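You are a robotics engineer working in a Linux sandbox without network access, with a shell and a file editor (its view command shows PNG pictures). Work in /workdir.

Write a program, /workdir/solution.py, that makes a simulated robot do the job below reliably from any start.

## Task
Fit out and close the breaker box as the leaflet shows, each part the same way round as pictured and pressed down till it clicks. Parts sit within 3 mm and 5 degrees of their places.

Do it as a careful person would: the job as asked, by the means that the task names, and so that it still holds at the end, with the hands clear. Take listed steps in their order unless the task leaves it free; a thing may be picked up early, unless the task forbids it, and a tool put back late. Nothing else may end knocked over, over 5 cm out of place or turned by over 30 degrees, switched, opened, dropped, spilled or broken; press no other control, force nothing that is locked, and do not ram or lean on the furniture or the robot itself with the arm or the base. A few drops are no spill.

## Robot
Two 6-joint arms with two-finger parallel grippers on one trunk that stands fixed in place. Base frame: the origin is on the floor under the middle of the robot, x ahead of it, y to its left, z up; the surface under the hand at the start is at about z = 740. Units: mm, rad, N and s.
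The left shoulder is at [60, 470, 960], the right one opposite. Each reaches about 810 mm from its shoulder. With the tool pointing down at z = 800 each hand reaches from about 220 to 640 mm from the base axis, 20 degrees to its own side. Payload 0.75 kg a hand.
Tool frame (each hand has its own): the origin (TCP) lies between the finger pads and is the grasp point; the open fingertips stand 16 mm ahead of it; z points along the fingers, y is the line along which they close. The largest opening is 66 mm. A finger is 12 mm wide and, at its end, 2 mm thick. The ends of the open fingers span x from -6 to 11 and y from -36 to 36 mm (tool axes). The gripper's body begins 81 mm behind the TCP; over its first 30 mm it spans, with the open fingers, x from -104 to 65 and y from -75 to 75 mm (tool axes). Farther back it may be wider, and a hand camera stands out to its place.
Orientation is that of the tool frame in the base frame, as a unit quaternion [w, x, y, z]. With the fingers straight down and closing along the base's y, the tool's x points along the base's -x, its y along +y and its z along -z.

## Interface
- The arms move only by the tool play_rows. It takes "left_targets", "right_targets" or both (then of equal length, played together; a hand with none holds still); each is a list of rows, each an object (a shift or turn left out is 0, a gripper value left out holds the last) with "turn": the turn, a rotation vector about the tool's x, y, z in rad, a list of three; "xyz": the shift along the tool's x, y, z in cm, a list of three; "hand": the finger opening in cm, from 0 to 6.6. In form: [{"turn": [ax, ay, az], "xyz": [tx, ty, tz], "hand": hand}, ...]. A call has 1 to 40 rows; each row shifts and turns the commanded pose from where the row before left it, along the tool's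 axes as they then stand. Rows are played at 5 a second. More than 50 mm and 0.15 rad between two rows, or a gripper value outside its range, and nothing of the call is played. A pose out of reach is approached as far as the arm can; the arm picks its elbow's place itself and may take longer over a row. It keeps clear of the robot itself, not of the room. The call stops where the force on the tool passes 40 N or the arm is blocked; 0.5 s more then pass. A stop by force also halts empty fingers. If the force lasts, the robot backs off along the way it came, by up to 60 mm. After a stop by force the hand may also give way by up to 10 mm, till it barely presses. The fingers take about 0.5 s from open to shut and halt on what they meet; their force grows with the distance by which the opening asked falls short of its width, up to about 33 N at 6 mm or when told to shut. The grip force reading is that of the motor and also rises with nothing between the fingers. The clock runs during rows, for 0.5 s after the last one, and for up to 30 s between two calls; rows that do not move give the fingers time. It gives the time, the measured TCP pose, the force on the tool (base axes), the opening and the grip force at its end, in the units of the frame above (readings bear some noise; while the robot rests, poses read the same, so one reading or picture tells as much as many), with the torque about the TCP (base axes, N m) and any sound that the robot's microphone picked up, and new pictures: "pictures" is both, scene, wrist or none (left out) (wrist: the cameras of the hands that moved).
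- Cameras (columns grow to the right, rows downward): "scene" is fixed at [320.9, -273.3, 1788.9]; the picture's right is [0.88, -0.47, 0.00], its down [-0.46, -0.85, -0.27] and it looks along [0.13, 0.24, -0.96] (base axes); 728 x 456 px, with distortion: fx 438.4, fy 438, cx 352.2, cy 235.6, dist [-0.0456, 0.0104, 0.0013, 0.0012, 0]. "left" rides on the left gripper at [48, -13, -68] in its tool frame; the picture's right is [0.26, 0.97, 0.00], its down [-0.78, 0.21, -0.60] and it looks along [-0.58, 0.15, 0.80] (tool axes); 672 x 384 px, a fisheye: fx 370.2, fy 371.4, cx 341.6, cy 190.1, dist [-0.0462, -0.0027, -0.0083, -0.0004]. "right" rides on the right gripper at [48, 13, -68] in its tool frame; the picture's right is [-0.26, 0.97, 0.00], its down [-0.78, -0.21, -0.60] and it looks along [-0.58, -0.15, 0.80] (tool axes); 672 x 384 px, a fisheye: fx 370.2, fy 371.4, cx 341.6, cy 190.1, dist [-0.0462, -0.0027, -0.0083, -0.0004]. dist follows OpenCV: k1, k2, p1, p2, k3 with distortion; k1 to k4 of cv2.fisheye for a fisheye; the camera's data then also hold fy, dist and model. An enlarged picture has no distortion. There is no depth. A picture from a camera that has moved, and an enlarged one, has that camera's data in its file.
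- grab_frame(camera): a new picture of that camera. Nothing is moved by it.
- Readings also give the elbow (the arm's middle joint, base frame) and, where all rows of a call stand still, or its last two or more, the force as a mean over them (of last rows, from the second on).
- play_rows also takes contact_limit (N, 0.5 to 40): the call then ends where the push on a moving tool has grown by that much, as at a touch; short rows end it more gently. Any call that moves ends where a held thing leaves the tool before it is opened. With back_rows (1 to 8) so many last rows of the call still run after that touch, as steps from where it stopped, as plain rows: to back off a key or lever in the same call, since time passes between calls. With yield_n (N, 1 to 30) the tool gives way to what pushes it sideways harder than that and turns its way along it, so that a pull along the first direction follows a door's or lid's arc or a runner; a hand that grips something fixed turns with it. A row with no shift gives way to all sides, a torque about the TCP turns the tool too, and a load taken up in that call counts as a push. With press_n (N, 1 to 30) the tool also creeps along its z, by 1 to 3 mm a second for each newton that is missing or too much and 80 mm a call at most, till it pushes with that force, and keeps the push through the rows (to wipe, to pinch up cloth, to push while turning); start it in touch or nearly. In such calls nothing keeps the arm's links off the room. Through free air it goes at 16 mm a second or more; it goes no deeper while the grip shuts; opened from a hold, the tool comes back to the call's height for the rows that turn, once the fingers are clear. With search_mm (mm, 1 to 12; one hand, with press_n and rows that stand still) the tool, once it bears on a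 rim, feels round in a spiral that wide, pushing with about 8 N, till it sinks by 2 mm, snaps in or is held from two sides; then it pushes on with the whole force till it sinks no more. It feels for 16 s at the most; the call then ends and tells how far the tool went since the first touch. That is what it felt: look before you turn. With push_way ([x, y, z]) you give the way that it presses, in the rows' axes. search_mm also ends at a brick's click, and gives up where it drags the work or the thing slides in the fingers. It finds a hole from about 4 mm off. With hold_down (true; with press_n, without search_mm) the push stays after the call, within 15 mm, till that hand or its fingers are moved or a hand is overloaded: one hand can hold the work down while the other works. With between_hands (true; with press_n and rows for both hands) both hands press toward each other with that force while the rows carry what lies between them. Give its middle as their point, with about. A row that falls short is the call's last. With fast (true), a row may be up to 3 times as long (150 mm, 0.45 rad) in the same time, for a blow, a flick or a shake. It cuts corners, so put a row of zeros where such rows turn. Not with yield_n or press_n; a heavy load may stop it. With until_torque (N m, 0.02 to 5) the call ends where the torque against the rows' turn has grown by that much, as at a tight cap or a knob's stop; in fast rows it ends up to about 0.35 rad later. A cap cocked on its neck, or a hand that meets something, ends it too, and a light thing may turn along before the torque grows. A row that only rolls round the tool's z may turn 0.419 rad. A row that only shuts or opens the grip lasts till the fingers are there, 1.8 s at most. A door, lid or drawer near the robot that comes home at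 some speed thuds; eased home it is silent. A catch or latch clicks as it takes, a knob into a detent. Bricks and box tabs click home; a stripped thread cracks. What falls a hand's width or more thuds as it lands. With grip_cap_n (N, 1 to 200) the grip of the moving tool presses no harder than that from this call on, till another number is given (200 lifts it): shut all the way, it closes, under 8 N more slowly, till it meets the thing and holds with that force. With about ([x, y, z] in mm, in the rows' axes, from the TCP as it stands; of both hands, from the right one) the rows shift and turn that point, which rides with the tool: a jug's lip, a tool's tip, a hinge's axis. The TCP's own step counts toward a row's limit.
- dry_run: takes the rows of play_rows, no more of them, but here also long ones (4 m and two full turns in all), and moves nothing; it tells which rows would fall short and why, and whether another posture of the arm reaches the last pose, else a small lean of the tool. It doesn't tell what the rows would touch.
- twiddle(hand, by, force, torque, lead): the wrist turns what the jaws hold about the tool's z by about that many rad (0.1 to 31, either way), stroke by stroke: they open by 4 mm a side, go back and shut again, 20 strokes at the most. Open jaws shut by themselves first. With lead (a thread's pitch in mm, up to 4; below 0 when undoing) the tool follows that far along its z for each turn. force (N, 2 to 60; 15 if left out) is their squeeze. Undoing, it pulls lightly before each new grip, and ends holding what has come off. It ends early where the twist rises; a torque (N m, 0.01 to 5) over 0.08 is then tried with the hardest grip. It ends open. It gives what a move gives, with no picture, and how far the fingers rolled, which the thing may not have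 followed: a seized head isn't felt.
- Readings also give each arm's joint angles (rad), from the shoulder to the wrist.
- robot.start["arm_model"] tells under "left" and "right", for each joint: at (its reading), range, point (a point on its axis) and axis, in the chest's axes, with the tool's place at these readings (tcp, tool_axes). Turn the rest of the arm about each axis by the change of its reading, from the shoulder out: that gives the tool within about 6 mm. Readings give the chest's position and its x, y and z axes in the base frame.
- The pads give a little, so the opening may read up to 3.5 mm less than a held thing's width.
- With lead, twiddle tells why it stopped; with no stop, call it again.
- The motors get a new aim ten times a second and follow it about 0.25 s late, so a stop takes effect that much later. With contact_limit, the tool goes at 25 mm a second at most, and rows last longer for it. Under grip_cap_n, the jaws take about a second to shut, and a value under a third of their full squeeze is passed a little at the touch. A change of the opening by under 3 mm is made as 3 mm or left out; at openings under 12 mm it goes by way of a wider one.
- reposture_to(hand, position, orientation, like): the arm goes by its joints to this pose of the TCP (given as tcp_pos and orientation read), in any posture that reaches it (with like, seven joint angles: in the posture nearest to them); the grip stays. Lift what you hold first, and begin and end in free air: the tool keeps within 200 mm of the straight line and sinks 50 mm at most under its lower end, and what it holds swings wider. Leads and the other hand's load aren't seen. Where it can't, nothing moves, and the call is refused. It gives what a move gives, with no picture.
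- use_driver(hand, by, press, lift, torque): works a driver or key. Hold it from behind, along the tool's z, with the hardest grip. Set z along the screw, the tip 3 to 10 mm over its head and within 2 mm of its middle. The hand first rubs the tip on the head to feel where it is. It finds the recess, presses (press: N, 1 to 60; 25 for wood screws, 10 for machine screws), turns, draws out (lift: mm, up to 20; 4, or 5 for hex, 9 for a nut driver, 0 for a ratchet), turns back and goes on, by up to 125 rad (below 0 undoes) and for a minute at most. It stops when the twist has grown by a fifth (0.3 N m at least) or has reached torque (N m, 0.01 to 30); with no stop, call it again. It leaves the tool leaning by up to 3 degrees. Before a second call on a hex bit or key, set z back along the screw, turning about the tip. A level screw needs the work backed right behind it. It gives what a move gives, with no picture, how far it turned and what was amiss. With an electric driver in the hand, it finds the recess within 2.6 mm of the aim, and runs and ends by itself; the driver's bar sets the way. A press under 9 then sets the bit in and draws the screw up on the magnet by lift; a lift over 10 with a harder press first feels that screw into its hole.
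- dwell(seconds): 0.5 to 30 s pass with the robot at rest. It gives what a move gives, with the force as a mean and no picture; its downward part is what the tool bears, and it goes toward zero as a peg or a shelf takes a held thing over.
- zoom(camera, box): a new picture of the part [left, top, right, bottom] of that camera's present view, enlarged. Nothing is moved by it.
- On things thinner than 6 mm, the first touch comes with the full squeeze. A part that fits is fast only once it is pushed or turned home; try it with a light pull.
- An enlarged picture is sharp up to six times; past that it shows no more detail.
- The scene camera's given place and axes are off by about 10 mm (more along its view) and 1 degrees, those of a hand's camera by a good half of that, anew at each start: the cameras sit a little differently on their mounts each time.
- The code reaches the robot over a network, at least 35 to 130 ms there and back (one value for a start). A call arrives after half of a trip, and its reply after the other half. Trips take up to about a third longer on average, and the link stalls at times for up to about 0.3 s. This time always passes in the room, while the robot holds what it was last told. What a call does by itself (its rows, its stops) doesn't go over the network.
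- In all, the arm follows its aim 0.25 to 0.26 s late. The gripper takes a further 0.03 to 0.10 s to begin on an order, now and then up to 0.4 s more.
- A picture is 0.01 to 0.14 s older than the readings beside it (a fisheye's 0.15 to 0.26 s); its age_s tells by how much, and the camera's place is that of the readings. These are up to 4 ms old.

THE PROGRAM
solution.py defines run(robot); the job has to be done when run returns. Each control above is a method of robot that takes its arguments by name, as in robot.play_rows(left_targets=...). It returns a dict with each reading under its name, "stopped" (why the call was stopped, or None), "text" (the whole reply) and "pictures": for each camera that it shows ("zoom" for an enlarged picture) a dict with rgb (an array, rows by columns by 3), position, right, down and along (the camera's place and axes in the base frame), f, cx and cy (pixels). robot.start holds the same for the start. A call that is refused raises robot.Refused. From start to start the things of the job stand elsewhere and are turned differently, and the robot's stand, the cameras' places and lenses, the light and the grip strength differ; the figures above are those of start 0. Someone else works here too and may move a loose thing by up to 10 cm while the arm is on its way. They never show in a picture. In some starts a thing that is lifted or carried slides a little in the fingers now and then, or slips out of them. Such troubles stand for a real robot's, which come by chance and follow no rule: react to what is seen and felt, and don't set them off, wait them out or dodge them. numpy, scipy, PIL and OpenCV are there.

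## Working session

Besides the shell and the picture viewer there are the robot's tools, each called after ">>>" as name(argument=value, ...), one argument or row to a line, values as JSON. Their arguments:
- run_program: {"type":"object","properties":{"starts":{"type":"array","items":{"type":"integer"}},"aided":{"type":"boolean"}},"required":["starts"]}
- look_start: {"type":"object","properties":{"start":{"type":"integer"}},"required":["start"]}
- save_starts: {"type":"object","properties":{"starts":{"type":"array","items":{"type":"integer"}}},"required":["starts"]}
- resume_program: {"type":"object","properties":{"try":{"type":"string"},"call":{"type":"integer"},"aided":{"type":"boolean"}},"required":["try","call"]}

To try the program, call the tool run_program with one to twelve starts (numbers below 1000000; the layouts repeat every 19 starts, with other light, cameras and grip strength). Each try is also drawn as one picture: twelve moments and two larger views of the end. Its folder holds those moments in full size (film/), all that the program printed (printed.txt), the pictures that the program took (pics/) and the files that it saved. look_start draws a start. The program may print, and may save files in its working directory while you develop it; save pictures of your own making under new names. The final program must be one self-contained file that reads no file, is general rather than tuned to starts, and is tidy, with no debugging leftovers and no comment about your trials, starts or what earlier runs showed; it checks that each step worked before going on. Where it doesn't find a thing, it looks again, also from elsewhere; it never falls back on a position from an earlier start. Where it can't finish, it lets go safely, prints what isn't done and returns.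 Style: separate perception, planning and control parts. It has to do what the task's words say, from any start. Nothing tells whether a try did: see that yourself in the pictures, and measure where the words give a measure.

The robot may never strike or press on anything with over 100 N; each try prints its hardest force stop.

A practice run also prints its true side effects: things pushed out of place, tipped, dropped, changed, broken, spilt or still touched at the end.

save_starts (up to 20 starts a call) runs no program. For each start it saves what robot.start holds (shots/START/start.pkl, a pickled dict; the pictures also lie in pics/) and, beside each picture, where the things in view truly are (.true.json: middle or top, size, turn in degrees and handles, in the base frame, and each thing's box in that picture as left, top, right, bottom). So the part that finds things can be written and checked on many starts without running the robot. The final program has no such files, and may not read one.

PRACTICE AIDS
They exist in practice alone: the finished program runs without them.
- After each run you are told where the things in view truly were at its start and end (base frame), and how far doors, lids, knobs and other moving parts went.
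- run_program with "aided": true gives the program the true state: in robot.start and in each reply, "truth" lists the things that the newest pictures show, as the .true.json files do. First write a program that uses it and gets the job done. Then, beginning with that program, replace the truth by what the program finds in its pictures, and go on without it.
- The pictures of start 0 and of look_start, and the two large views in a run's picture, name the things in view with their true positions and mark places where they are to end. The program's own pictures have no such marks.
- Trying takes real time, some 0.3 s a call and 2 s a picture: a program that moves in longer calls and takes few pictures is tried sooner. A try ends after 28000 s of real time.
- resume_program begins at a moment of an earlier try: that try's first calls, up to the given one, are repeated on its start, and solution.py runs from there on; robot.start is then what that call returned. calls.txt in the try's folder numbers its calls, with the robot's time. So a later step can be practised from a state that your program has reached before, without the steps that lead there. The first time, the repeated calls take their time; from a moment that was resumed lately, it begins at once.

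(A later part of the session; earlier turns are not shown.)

```bash
cd /workdir && ls && wc -l src/*
```

```text
armfit.py
armfit0.py
armfit1.py
ba.py
ba2.py
bak
base0.py
dev.py
ed.py
exp0.py
fake.py
fitfric.py
lg.sh
lib.py
mk.sh
mkdev.sh
mkexp.sh
mont.py
old
pics
rp.py
runs
shots
solution.py
src
start0
t1.py
t10.py
t2.py
t3.py
t4.py
t7.py
t8.py
t9.py
tmp
util.py
   101 src/a_geometry.py
   286 src/b_models.py
   128 src/c_kinematics.py
   342 src/d_vision.py
   258 src/e_search.py
   208 src/f_scene.py
   317 src/g_plan.py
   230 src/h_arm.py
   211 src/i_skills.py
   147 src/j_job.py
  2228 total
```

```bash
cd /workdir && cat t4.py && cat mk.sh mkdev.sh dev.py lg.sh ed.py
```

```text
import lib,sys,time
from fake import *
np.set_printoptions(precision=2,suppress=True,linewidth=200,legacy='1.25')
L=open('tmp/t4.log','w')
def fmt(a): return f'{a:.2f}' if isinstance(a,(float,np.floating)) else ' '.join(map(fmt,a)) if isinstance(a,tuple) else str(a)
lib.trace=lambda *a: print(*map(fmt,a),file=L,flush=True)
RUNS={0:'016_start19',1:'016_start20',2:'016_start21',4:'016_start23',5:'016_start24',8:'016_start27',9:'016_start28',11:'016_start30',12:'016_start31',13:'016_start32',17:'016_start36',3:'005_start3',7:'005_start7',15:'005_start15',14:'008_start14'}
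BAD=[]
def crop(sc,p,k):
    v=View(p.close_up,sc.camera); r=1.2*p.shape.radius*v.f/(inv(sc.camera.world)@p.world)[2,3]; s=150/r; im=overlay(v,sc.bodies(),[p],s,5/s); u=v.project(p.middle)*s
    im=cv2.getRectSubPix(im,(300,300),tuple(u)); cv2.putText(im,f'{k} {p.shape.name}',(3,14),0,0.5,(255,0,0)); return im
if __name__=='__main__':
  for k in [int(a) for a in sys.argv[1:]] or RUNS:
    lib.trace('=====',k); t=time.process_time(); r=Fake(RUNS[k]); sc=Scene(r); ag=sc.find_board(); v=sc.survey(); out=[]
    for p in sc.loose():
        key=p.shape.name.split()[0]; T=[t for t in r.truth if key in t['name']]
        V=apply(p.world,p.shape.corners); c=(V.min(0)+V.max(0))/2; c=p.middle; t0=min(T,key=lambda t:np.linalg.norm(t['centre']-r.b-c)); e=c-(t0['centre']-r.b); tilt=np.arccos(np.clip(p.world[2,2],-1,1))/DEG
        dt=min(abs(tilt-t0['tilt']),abs(180-tilt-t0['tilt']) if p.shape is ENTRY else 999)
        if np.linalg.norm(e)>2.8 or dt>5: BAD.append(crop(sc,p,k)); out.append(f"{key} {e.round(0)} t{tilt:.0f}/{t0['tilt']:.0f} f{p.fit:.2f}")
    print(k,'ag %.2f'%ag,'zooms',r.n,'%.0fs'%(time.process_time()-t),'minfit %.2f'%min(p.fit for p in sc.loose()),'MISSING' if any(sc.missing(s) for s in LARGEST_FIRST) else '',[s.name for s in LARGEST_FIRST if sc.missing(s)],*out)
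    show([overlay(v,sc.bodies(),scale=1.5,spacing=2,flip=True)],f'tmp/det{k}.png',1)
  if BAD: show(BAD[:15],cols=5)
#!/bin/sh
cat src/[a-y]_*.py > lib.py
#!/bin/sh
./mk.sh; (echo "import os; os.environ['OPENBLAS_NUM_THREADS']='1'"; cat lib.py dev.py; echo "cv2.setNumThreads(1)"; [ -n "$1" ] && echo "RESUME='$1'") > solution.py; python3 -m pyflakes solution.py 2>/dev/null | head; python3 -c "import ast;ast.parse(open('solution.py').read())"
# development harness: logs calls, keeps pictures
import pickle, time, os, sys, copyreg, traceback, resource
np.set_printoptions(precision=1,suppress=True,linewidth=200,legacy='1.25')
LOG=open('log.txt','w'); DEV={}; TIMES={}; T0=time.time()
def log(*a): print(*a,file=LOG,flush=True)
class Spy:
    KNOWN=('tcp_pos','orientation','contact_force','mean force','moment','gripper_width','grasp_force','joint angles','elbow','chest','joints allow','stops so far')
    def __init__(s,robot): s.r=robot; s.start=robot.start; s.Refused=robot.Refused; s.n=0; s.truth=robot.start.get('truth'); s.last=robot.start; s.b=s.truth and np.array([t for t in s.truth if 'board' in t['name']][0]['centre'])
    def __getstate__(s): return dict(n=s.n,truth=s.truth,b=s.b)
    def __setstate__(s,d): s.__dict__.update(d)
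    def __getattr__(s,k):
        if k.startswith('_') or k=='r': raise AttributeError(k)
        def f(**kw):
            t=time.time(); r=getattr(s.r,k)(**kw); s.n+=1; TIMES[k]=TIMES.get(k,0)+np.array([1,time.time()-t])
            if r.get('truth'): s.truth=r['truth']
            if k not in('zoom','grab_frame'):
                s.last=r; odd=[l for l in r['text'].split('\n')[1:] if not any(w in l.split(':')[0] for w in s.KNOWN)]
                if odd or r['stopped']: log('   !!',s.n,odd,r['stopped'])
            if os.path.exists('STOP') or os.path.exists('/workdir/STOP'): raise SystemError('stopped by hand')
            return r
        return f
def overlay(view,bodies,traced=None,spacing=5,flip=True):
    im=view.rgb.copy(); o=view.outline(bodies,traced or bodies,spacing)
    if len(o):
        for p in view.pixels(o.in_camera()): cv2.circle(im,(int(round(p[0]*16)),int(round(p[1]*16))),10,(255,0,255),-1,cv2.LINE_AA,4)
    return im[::-1,::-1] if flip else im
def shape_named(n): return [s for s in LARGEST_FIRST if s.name==n][0]
def picklable():
    import types; m=types.ModuleType(__name__); m.__dict__.update(globals()); sys.modules[__name__]=m; copyreg.pickle(Shape,lambda s:(shape_named,(s.name,)))
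def fmt(a):
    R=DEV['robot']
    if isinstance(a,(float,np.floating)): return f'{a:.2f}'
    if isinstance(a,Part):
        s=f'<{a.shape.name[:7]} {a.middle.round(0)} t{np.arccos(np.clip(a.world[2,2],-1,1))/DEG:.0f}'; T=[t for t in R.truth or [] if a.shape.name.split()[0] in t['name']]
        if T:
            t=min(T,key=lambda t:np.linalg.norm(t['centre']-R.b-a.middle)); s+=f"/{t['tilt']:.0f} err {a.middle-t['centre']+R.b}"
            if t['tilt']<20: s+=' dy%.0f'%((np.arctan2(a.world[1,0],a.world[0,0])/DEG-t['yaw'])%180-90)
        return s+'>'
    if isinstance(a,View):
        sc=DEV['job'].scene; cv2.imwrite(f'v{R.n:04d}.jpg',overlay(a,sc.bodies())[...,::-1])
        pickle.dump(dict(cam=a.camera.world,tint=a.camera.tint,parts=[(p.shape.name,p.world,p.parent is not None) for p in sc.parts],arms=[(m.tool,m.opening,m.camera is a.camera) for m in sc.arms]),open(f's{R.n:04d}.pkl','wb')); return f'v{R.n}'
    if isinstance(a,Job):
        pickle.dump(a,open(f'job{R.n}.pkl','wb')); return f"t={R.last['t']:.0f} real={time.time()-T0:.0f} cpu={time.process_time():.0f} mem={resource.getrusage(0).ru_maxrss//1024}"
    if isinstance(a,tuple): return ' '.join(map(fmt,a))
    return str(a)
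def trace(*a):
    if not str(a[0]).startswith('lead'): log(DEV['robot'].n,*map(fmt,a))
RESUME=None
JL=open('joints.txt','w'); real_send=Arm.send
def send(s,aims,opening=None,still=0):
    q0,a0=s.q,s.aim
    try: real_send(s,aims,opening,still)
    finally: print(s.robot.n,s.side,sys._getframe(2).f_code.co_name,len(aims),still,int(s.load is not None),*['%.4f'%v for v in np.r_[q0,a0,s.aim,s.q,s.force]],file=JL,flush=True)
Arm.send=send
real_run=run; real_init=Job.__init__
def init(s,robot): DEV['job']=s; real_init(s,robot)
Job.__init__=init
def run(robot):
    picklable()
    try:
        if RESUME:
            job=DEV['job']=pickle.load(open('/workdir/runs/'+RESUME,'rb')); R=DEV['robot']=job.robot; R.r=robot; R.last=R.start=robot.start; R.Refused=robot.Refused
            job.stations=plan_stations(job.scene); job.work()
        else:
            R=DEV['robot']=Spy(robot); real_run(R)
    except Exception: log(traceback.format_exc()); print('CRASH')
    log('END',TIMES)
#!/bin/sh
# lg.sh run from to [grep -v pattern]
awk -v a=$2 -v b=$3 '{n=($1=="!!")?$2:$1} n+0>=a && n+0<=b' runs/$1/log.txt | grep -vE "${4:-XXXX}|stops so far" | sed -E 's/ +/ /g; s/\[ /[/g; s/ \]/]/g; s/\.([] ])/\1/g' | cut -c1-150
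def sub(path,*pairs):
    import glob
    path=glob.glob(f'/workdir/src/{path}_*.py')[0] if len(path)==1 else path
    s=open(path).read()
    for a,b in zip(pairs[::2],pairs[1::2]):
        assert s.count(a)==1,(path,s.count(a),a)
        s=s.replace(a,b)
    open(path,'w').write(s)
def span(path,start,end,new):
    import glob
    path=glob.glob(f'/workdir/src/{path}_*.py')[0] if len(path)==1 else path
    s=open(path).read(); assert s.count(start)==1,(s.count(start),start); i=s.index(start); j=s.index(end,i+1) if end else len(s)
    open(path,'w').write(s[:i]+new+s[j:])
```

```bash
cd /workdir && cat src/a_*.py src/b_*.py
```

```text
"""Fits out and closes the breaker box.

Sections: geometry, models, kinematics, perception, planning, control, the job.
Lengths are in mm.  Unless said otherwise, poses are 4x4 matrices in the board's frame:
origin in the middle of its top, x away from the robot, y to the left, z up.
"""
import functools
import itertools
from typing import NamedTuple

import cv2
import numpy as np
from scipy.linalg import block_diag
from scipy.ndimage import maximum_filter1d
from scipy.spatial import ConvexHull, KDTree
from scipy.spatial.transform import Rotation

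# ======================================================================================
# Geometry
# ======================================================================================

DEG = np.pi / 180
X, Y, Z = np.eye(3)


def unit(v):
    v = np.asarray(v, float)
    return v / (np.linalg.norm(v, axis=-1, keepdims=True) + 1e-12)


def skew(v):
    return np.array([[0, -v[2], v[1]], [v[2], 0, -v[0]], [-v[1], v[0], 0]], float)


def rot(vector):
    """Rotation matrix of a rotation vector."""
    return cv2.Rodrigues(np.asarray(vector, float))[0]


def rotvec(matrix):
    return Rotation.from_matrix(matrix[:3, :3]).as_rotvec()


def pose(position=(0, 0, 0), rotation=np.eye(3)):
    """One pose, or an array of them."""
    result = np.zeros(np.broadcast_shapes(np.shape(position)[:-1], np.shape(rotation)[:-2]) + (4, 4))
    result[..., :3, :3], result[..., :3, 3], result[..., 3, 3] = rotation, position, 1
    return result


def inv(a):
    return pose(-a[:3, :3].T @ a[:3, 3], a[:3, :3].T)


def apply(a, points):
    return np.asarray(points, float) @ a[:3, :3].T + a[:3, 3]


def apply_all(poses, points):
    """The points as each of the poses carries them: x, y and z, each indexed by pose and point."""
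    rows = np.float32(poses[:, :3]).transpose(1, 0, 2).reshape(-1, 4)
    return (rows @ np.float32(np.c_[points, np.ones(len(points))].T)).reshape(3, len(poses), len(points))


def shifted(a, offset):
    return pose(a[..., :3, 3] + offset, a[..., :3, :3])


def nudged(a, step):
    """The pose moved by (shift, rotation vector), both in its own axes."""
    return a @ pose(step[:3], rot(step[3:]))


def difference(a, b):
    """The step for which nudged(a, step) is b."""
    d = inv(a) @ b
    return np.concatenate([d[:3, 3], rotvec(d)])


def apart(a, b):
    """Distance and angle between two poses."""
    d = difference(a, b)
    return np.linalg.norm(d[:3]), np.linalg.norm(d[3:])


def between(a, b, share):
    return nudged(a, difference(a, b) * share)


def adjoint(a):
    """Carries a small step given in the frame a into the frame in which a is given."""
    result = np.zeros((6, 6))
    result[:3, :3] = result[3:, 3:] = a[:3, :3]
    result[:3, 3:] = skew(a[:3, 3]) @ a[:3, :3]
    return result


def spread(shift, turn):
    """Covariance of a step from its standard deviations (mm, degrees; one or three each)."""
    return np.diag(np.concatenate([np.ones(3) * shift, np.ones(3) * turn * DEG]) ** 2)


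# ======================================================================================
# Models
# ======================================================================================

MAT, WOOD, PINE, WHITE, DARK, BLUE, GREEN, ORANGE, AMBER, RED, YELLOW, BRASS, GREY, SHADE, OTHER = range(15)


class Solid:
    """A convex piece of one material."""

    def __init__(self, vertices, material, traced=True):
        self.vertices = np.array(vertices, float)
        self.material = material
        hull = ConvexHull(self.vertices)
        self.planes, face = np.unique(hull.equations.round(5), axis=0, return_inverse=True)
        face = face.ravel()
        edges = [sorted(set(hull.simplices[i]) & set(hull.simplices[j])) + [face[i], face[j]]
                 for i, others in enumerate(hull.neighbors) for j in others
                 if traced and face[i] < face[j]]
        self.edges = np.array([e for e in edges if np.linalg.norm(
            self.vertices[e[0]] - self.vertices[e[1]]) > 3], int).reshape(-1, 4)


def extents(x, y, z):
    """Lowest and highest corner of a block; a range is (from, to) or a half width."""
    return np.sort(np.array([(-r, r) if np.isscalar(r) else r for r in (x, y, z)], float), axis=1).T


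def box(x, y, z, material, corner=0.0, traced=True):
    """A block, whose upright edges may be rounded."""
    low, high = extents(x, y, z)
    cuts = [corner * np.array([1 - np.cos(a), 1 - np.sin(a), 0]) for a in np.linspace(0, np.pi / 2, 4 if corner else 1)]
    return Solid([(low + high) / 2 + np.array(s) * ((high - low) / 2 - cut)
                  for s in itertools.product((-1, 1), repeat=3) for cut in cuts], material, traced)


def frame_of(x, y, inner, outer, z, material):
    """Four walls round (x, y), given the half sizes of the hole and of the outside."""
    return [wall for s in (-1, 1) for wall in (
        box((x + s * inner[0], x + s * outer[0]), (y - outer[1], y + outer[1]), z, material),
        box((x - inner[0], x + inner[0]), (y + s * inner[1], y + s * outer[1]), z, material))]


STANDS = [(-65, 180 + 50 * i, 10) for i in range(5)] + [(75, 215, 19), (75, 345, 19)]  # x, y, half gap
BUSBAR_RAILS = np.array([-111, 0, 0])


def board_solids():
    solids = [box(159, 409, (-1, 0), MAT, corner=6), box(160, 410, (-8, -1), PINE, corner=6),
              box((-198, 195), (-560, 440), (-30, -8), WOOD, traced=False)]
    solids += frame_of(55, 0, (79, 121), (91, 133), (0, 4), PINE)
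    for s in (-1, 1):
        solids += [box((x - 30, x + 30), (y + s * gap, y + s * (gap + 4)), (0, 8), PINE)
                   for x, y, gap in STANDS]
        solids.append(box(BUSBAR_RAILS[0] + s * np.array([1.5, 5.5]), 50, (0, 8), PINE))
    return solids


def base_solids():
    solids = [box(78, 120, (0, 3), WHITE, corner=5), box((75, 78), 116, (3, 24), WHITE),
              box((-78, -75), 116, (3, 6), WHITE), box((-78, -75), 46.5, (6, 24), WHITE),
              box(20.8, (99.5, 107.1), (3, 37.8), YELLOW),
              box(13.5, (-108, 99.3), (3, 4), WHITE)]
    for s in (-1, 1):
        solids += [box(74, (s * 117, s * 120), (3, 24), WHITE),
                   box((-78, -75), (s * 73.5, s * 116), (6, 24), WHITE),
                   box((s * 12.5, s * 17.5), (-108, 99.3), (10, 11), WHITE),
                   box((s * 12.5, s * 13.5), (-108, 99.3), (4, 10), WHITE)]
        solids += [Solid([(t * 70 + a * w, s * 112 + b * w, z) for a in (-1, 1) for b in (-1, 1)
                          for w, z in ((4.5, 3), (4.5, 28), (1.5, 34))], WHITE) for t in (-1, 1)]
        solids += frame_of(58, s * 48, (6.5, 26.5), (9.5, 29.5), (3, 11), BLUE if s > 0 else GREEN)
    return solids


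def module_solids(width, colour):
    w = width / 2 - 0.1
    return [box(41, w, (6, 38), WHITE), box(22.5, w, (38, 64), WHITE),
            box((-41, -18), w, (0, 6), WHITE), box((18, 41), w, (0, 6), WHITE),
            box((-18.5, -1), w - 2, (64, 64.1), DARK), box((-16.3, -7.7), w - 2.8, (64, 70.5), colour)]


def bar_solids(colour):
    return [box(5.85, 25.85, (0, 21.8), colour), box(4, 24, (21.8, 30), BRASS)]


def entry_solids():
    boss = [(x, 6.6 * np.cos(a), 9 + 6.6 * np.sin(a)) for x in (-6.9, 6.9) for a in np.arange(12) * 30 * DEG]
    return ([box((s * 2.2, s * 6.8), 16.8, (0.2, 17.8), DARK) for s in (-1, 1)]
            + [box(2.2, 13, (0.2, 17.8), DARK), Solid(boss, GREY)])


def busbar_solids():
    return ([box((-3.9, 6.4), 52.9, (8, 14.9), ORANGE), box((-6.35, 2.35), 8.85, (14.9, 28.8), ORANGE)]
            + [box((0, 2), (y - 3, y + 3), (0, 8), ORANGE) for y in range(-45, 46, 18)])


def cover_solids():
    solids = frame_of(0, 0, (23, 99.1), (72, 114), (42, 45), WHITE)
    for s in (-1, 1):
        solids += [box((s * 72, s * 78), 115, (42, 45), WHITE), box(73, (s * 114, s * 120), (42, 45), WHITE),
                   box((s * 75, s * 78), 115, (0, 42), WHITE), box(73, (s * 117, s * 120), (0, 42), WHITE),
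                   box((s * 59.7, s * 67.3), 34.7, (45, 60), WHITE)]
        solids += [box((t * 68, t * 78), (s * 110, s * 120), (0, 45), WHITE, corner=4.9) for t in (-1, 1)]
    return solids + [box((-39.5, -26.5), 99.6, (45, 45.1), YELLOW)]


def plate_solids():
    return [box(24.8, 8.4, (3, 11.8), WHITE), box(22.4, 8.2, (0, 3), WHITE)]


def finger_solids(side):
    """A finger, lofted through sections (z, x from and to, y from and to); it shuts at y = 0."""
    sections = ((16.5, -2.3, 7.7, 0.3, 2), (-15, -13.4, 13.9, 3.3, 16.3),
                (-48, -25, 21, 6.5, 31), (-81, -25, 21, 6.5, 31))
    rings = [[(x, side * y, s[0]) for x in s[1:3] for y in s[3:]] for s in sections]
    return [Solid(np.vstack(rings[:2]), DARK), Solid(np.vstack(rings[1:]), DARK, traced=False)]


def prism(outline, y, material=OTHER):
    """An outline in x and z, drawn out between two values of y."""
    return Solid([(x, end, z) for x, z in outline for end in y], material, traced=False)


def gripper_solids():
    """Rail, the two cameras, housing and wrist."""
    return [box(22, 75, (-104, -77), OTHER, traced=False),
            prism([(-100, -98), (-111, -120), (-70, -139), (-20, -133), (-20, -112), (-63, -114)], (-22, 22)),
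            prism([(20, -84), (54, -67), (65, -80), (52, -93), (20, -93)], (-25, 25)),
            box((-39, 22), 25, (-133, -88), OTHER, traced=False), box(36, 36, (-235, -133), OTHER, traced=False)]


def scatter_points(solid, density):
    """Points spread evenly over a solid, their normals, and the area that each stands for."""
    hull = ConvexHull(solid.vertices)
    a, b, c = solid.vertices[hull.simplices].transpose(1, 0, 2)
    areas = np.linalg.norm(np.cross(b - a, c - a), axis=1) / 2
    count = int(areas.sum() * density) + 1
    at = (np.arange(count) + 0.5) * areas.sum() / count
    face = np.searchsorted(np.cumsum(areas), at)
    u = np.sqrt((np.cumsum(areas)[face] - at) / areas[face])[:, None]
    v = (np.arange(count) * 0.618034 + 0.5)[:, None] % 1
    return (a[face] + u * ((1 - v) * (b - a)[face] + v * (c - a)[face]), hull.equations[face, :3],
            np.full(count, areas.sum() / count))


def pierced(solid, origins, directions):
    """For each origin and direction: whether that ray meets the solid."""
    slope = directions @ solid.planes[:, :3].T + 1e-9
    t = -(origins @ solid.planes[:, :3].T + solid.planes[:, 3])[:, None] / slope
    return np.where(slope < 0, t, 0).max(-1) < np.where(slope < 0, 1e9, t).min(-1)


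def sphere(count):
    z, angle = np.linspace(-1, 1, 2 * count + 1)[1::2], np.arange(count) * 2.399963
    return np.c_[np.sqrt(1 - z * z) * np.cos(angle), np.sqrt(1 - z * z) * np.sin(angle), z]


SIGHT_LINES = sphere(150)
RESTS = np.array([rot(v * 90 * DEG) for v in (0 * X, X, -X, Y, -Y, 2 * X)]).round()
UPRIGHT, ON_SIDE, ON_FACE, UPSIDE_DOWN = [0], [1, 2], [3, 4], [5]
YAWS = np.array([rot(Z * a * DEG) for a in range(0, 360, 30)])


def distinct_turns(rests, twins):
    kept = []
    for turn in (YAWS @ RESTS[list(rests), None]).reshape(-1, 3, 3):
        if not any(abs(k @ twins[:, :3, :3] - turn).max((1, 2)).min() < 0.01 for k in kept):
            kept.append(turn)
    return np.array(kept)


class Shape:
    """A kind of part.

    mark is the material by which it is told.  A grip is the axis along which the fingers shut and
    the block that they pinch.  parks are the rests in which it may be put down, twins the half
    turns that leave its look as it is, and swaps those of them in which it also fits.
    """

    def __init__(self, name, solids, mark, grips, parks, twins=(), rests=range(6)):
        self.name, self.solids, self.grips = name, solids, grips
        self.material, self.mark = solids[0].material, mark
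        vertices = np.vstack([s.vertices for s in solids])
        self.corners = vertices[ConvexHull(vertices).vertices]
        self.low, self.high = vertices.min(0), vertices.max(0)
        self.middle, self.radius = (self.low + self.high) / 2, np.linalg.norm(self.high - self.low) / 2
        self.twins = np.array([pose(self.middle, rot(axis * np.pi)) @ pose(-self.middle) for axis in (0 * Z, *twins)])
        self.swaps = self.twins[self.twins[:, 2, 2] > 0]
        self.turns, self.parks = distinct_turns(rests, self.twins), distinct_turns(parks, self.swaps)
        self.ups = RESTS[UPRIGHT + parks, 2] @ self.twins[:, :3, :3]
        self.sample_faces()
        self.sample_edges()
        self.skin = np.vstack([self.corners, self.edge_points])

    def oddness(self, poses):
        """How far each pose is from the rests in which such a part mostly lies (0 to 1)."""
        return 1 - (poses[:, 2, :3] @ self.ups.reshape(-1, 3).T).max(1).clip(0, 1)

    def hidden(self, points, directions):
        return np.any([pierced(s, points, directions) for s in self.solids], axis=0).T

    def sample_faces(self):
        """Points on the surface, and for each line of sight the share that each has in what shows."""
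        areas = np.array([ConvexHull(s.vertices).area for s in self.solids])
        materials = np.array([s.material for s in self.solids])
        self.areas = np.bincount(materials, areas)
        stress = np.where(materials == self.material, 1, max(1, 0.16 * areas.sum() / self.areas[self.mark]))
        density = (200 + 4 * self.radius) / (areas @ stress)
        patches = [scatter_points(s, k * density) for s, k in zip(self.solids, stress)]
        source = np.repeat(np.arange(len(areas)), [len(p[0]) for p in patches])
        points, normals, weights = map(np.concatenate, zip(*patches))
        seen = ~self.hidden(points + 0.05 * normals, SIGHT_LINES) | (abs(SIGHT_LINES @ normals.T) < 0.05)
        outside = seen.mean(0) > 0.1
        self.points, self.normals, self.materials = points[outside], normals[outside], materials[source[outside]]
        self.exposure = np.float32(seen * weights * stress[source])[:, outside]
        self.exposure /= (self.exposure * np.maximum(SIGHT_LINES @ self.normals.T, 0)).sum(1).mean()

    def sample_edges(self):
        """Points on the edges, and for each line of sight the share that each has in the outline."""
        rows, spacing = [], 2 + self.radius / 8
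        for solid in (s for s in self.solids if s.material != GREY):
            low, high = solid.vertices.min(0), solid.vertices.max(0)
            for axis, a, b in itertools.product(range(3), (-1, 1), (-1, 1)):
                out, along, count = np.roll([0, a, b], axis), np.eye(3)[axis], round((high - low)[axis] / spacing)
                rows += [((low + high + (out + t * along) * (high - low)) / 2, along, out)
                         for t in np.linspace(-1, 1, 2 * count + 1)[1::2]]
        points, along, out = np.array(rows).transpose(1, 0, 2)
        front, back = (~self.hidden(points + 0.05 * out, way * SIGHT_LINES) for way in (1, -1))
        sharp = (front & back).mean(0) > 0.08
        self.edge_points, self.edge_axes = points[sharp], along[sharp].argmax(1)
        self.edge_exposure = np.float32(front * (0.3 + 0.7 * back))[:, sharp]
        self.edge_exposure /= self.edge_exposure.sum(1, keepdims=True)

    def nearest(self, placed, like):
        """Of the poses in which the part looks as placed, the one most like the given."""
        return min(placed @ self.twins, key=lambda p: apart(p, like)[1])


def grip(axis, x, y, z):
    return axis, extents(x, y, z)


def module(name, width, colour):
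    w = width / 2 - 0.1
    grips = [grip(axis, 22.5, w, (38, 64)) for axis in (0, 1)] + [grip(1, 30, w, (6, 38))]
    return Shape(name, module_solids(width, colour), colour,
                 grips + [grip(2, x, w, (0, 38)) for x in ((-41, -25), (25, 41))], UPRIGHT + ON_SIDE)


def bar(name, colour):
    grips = [grip(0, 6, 14, (4, 22)), grip(0, 6, 14, (12, 22)), grip(1, 6, 26, (4, 22)), grip(2, 4, 14, (0, 30))]
    return Shape(name, bar_solids(colour), colour, grips, UPRIGHT + ON_FACE, [Z])


BASE = Shape('base', base_solids(), YELLOW, [grip(0, (-78, -75), 40, (8, 24))], UPRIGHT, rests=UPRIGHT)
COVER = Shape('cover', cover_solids(), YELLOW,
              [grip(0, x, 20, (45, 60)) for x in ((-67.5, -59.5), (59.5, 67.5))], UPRIGHT, rests=UPRIGHT)
MAIN_SWITCH, SAFETY_SWITCH = module('main switch', 36, RED), module('safety switch', 36, BLUE)
ORANGE_BREAKER, GREEN_BREAKER, BLACK_BREAKER = (
    module(name + ' breaker', 18, colour) for name, colour in (('orange', AMBER), ('green', GREEN), ('black', DARK)))
NEUTRAL_BAR, EARTH_BAR = bar('neutral bar', BLUE), bar('earth bar', GREEN)
BUSBAR = Shape('busbar', busbar_solids(), ORANGE,
               [grip(axis, (-6.5, 2.5), 9, (15, 29)) for axis in (0, 1)] + [grip(0, (-4.5, 6.5), 14, (8, 15))], ON_FACE)
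PLATE = Shape('blanking plate', plate_solids(), WHITE,
              [grip(0, 25, 8.8, (4, 12)), grip(1, 14, 8.8, (4, 12)), grip(2, 14, 8, (0, 12))],
              UPRIGHT + ON_SIDE + UPSIDE_DOWN, [Z])
ENTRY = Shape('cable entry', entry_solids(), DARK,
              [grip(0, 7, 10, (0, 18)), grip(1, 7, 17, (0, 18)), grip(2, 7, 10, (0, 18))], UPRIGHT + ON_FACE + UPSIDE_DOWN, [X, Y, Z])

# The leaflet: each part, in the order of fitting, with its place in the base.
LEAFLET = ([(ENTRY, (-76.5, y, 6)) for y in (60, -60)]
           + [(NEUTRAL_BAR, (58, 48, 3)), (EARTH_BAR, (58, -48, 3)), (MAIN_SWITCH, (0, 81, 5)), (SAFETY_SWITCH, (0, 45, 5))]
           + [(shape, (0, 18 - 18 * i, 5))
              for i, shape in enumerate([ORANGE_BREAKER] + 2 * [BLACK_BREAKER] + 2 * [GREEN_BREAKER])]
           + [(BUSBAR, (-35, -9, 35)), (COVER, (0, 0, 24)), (PLATE, (0, -72, 66)), (PLATE, (0, -90, 66))])
LARGEST_FIRST = [BASE, COVER, MAIN_SWITCH, SAFETY_SWITCH, ORANGE_BREAKER, GREEN_BREAKER, BLACK_BREAKER,
                 BUSBAR, NEUTRAL_BAR, EARTH_BAR, ENTRY, PLATE]
NEST = pose([55, 0, 0])

# Where a part is lined up before it enters its seat, and where a fingertip may press on it.
LEAD_INS = {ENTRY: (0, 0, 22), NEUTRAL_BAR: (0, 0, 12), EARTH_BAR: (0, 0, 12), BUSBAR: (0, 0, 12),
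            COVER: (0, 0, 15), PLATE: (0, -1, 8)}
PRESS_SPOTS = {ENTRY: [(0, 0, 18)], NEUTRAL_BAR: [(0, 0, 30)], EARTH_BAR: [(0, 0, 30)], BUSBAR: [(-2, 0, 29)],
               COVER: [(-36, 0, 45), (36, 0, 45), (-36, 70, 45), (-36, -70, 45)], PLATE: [(0, 0, 12), (8, 0, 12)]}
MODULE_LEAD_IN, MODULE_SPOTS = (0, -5, 10), [(10, 0, 64)]
```

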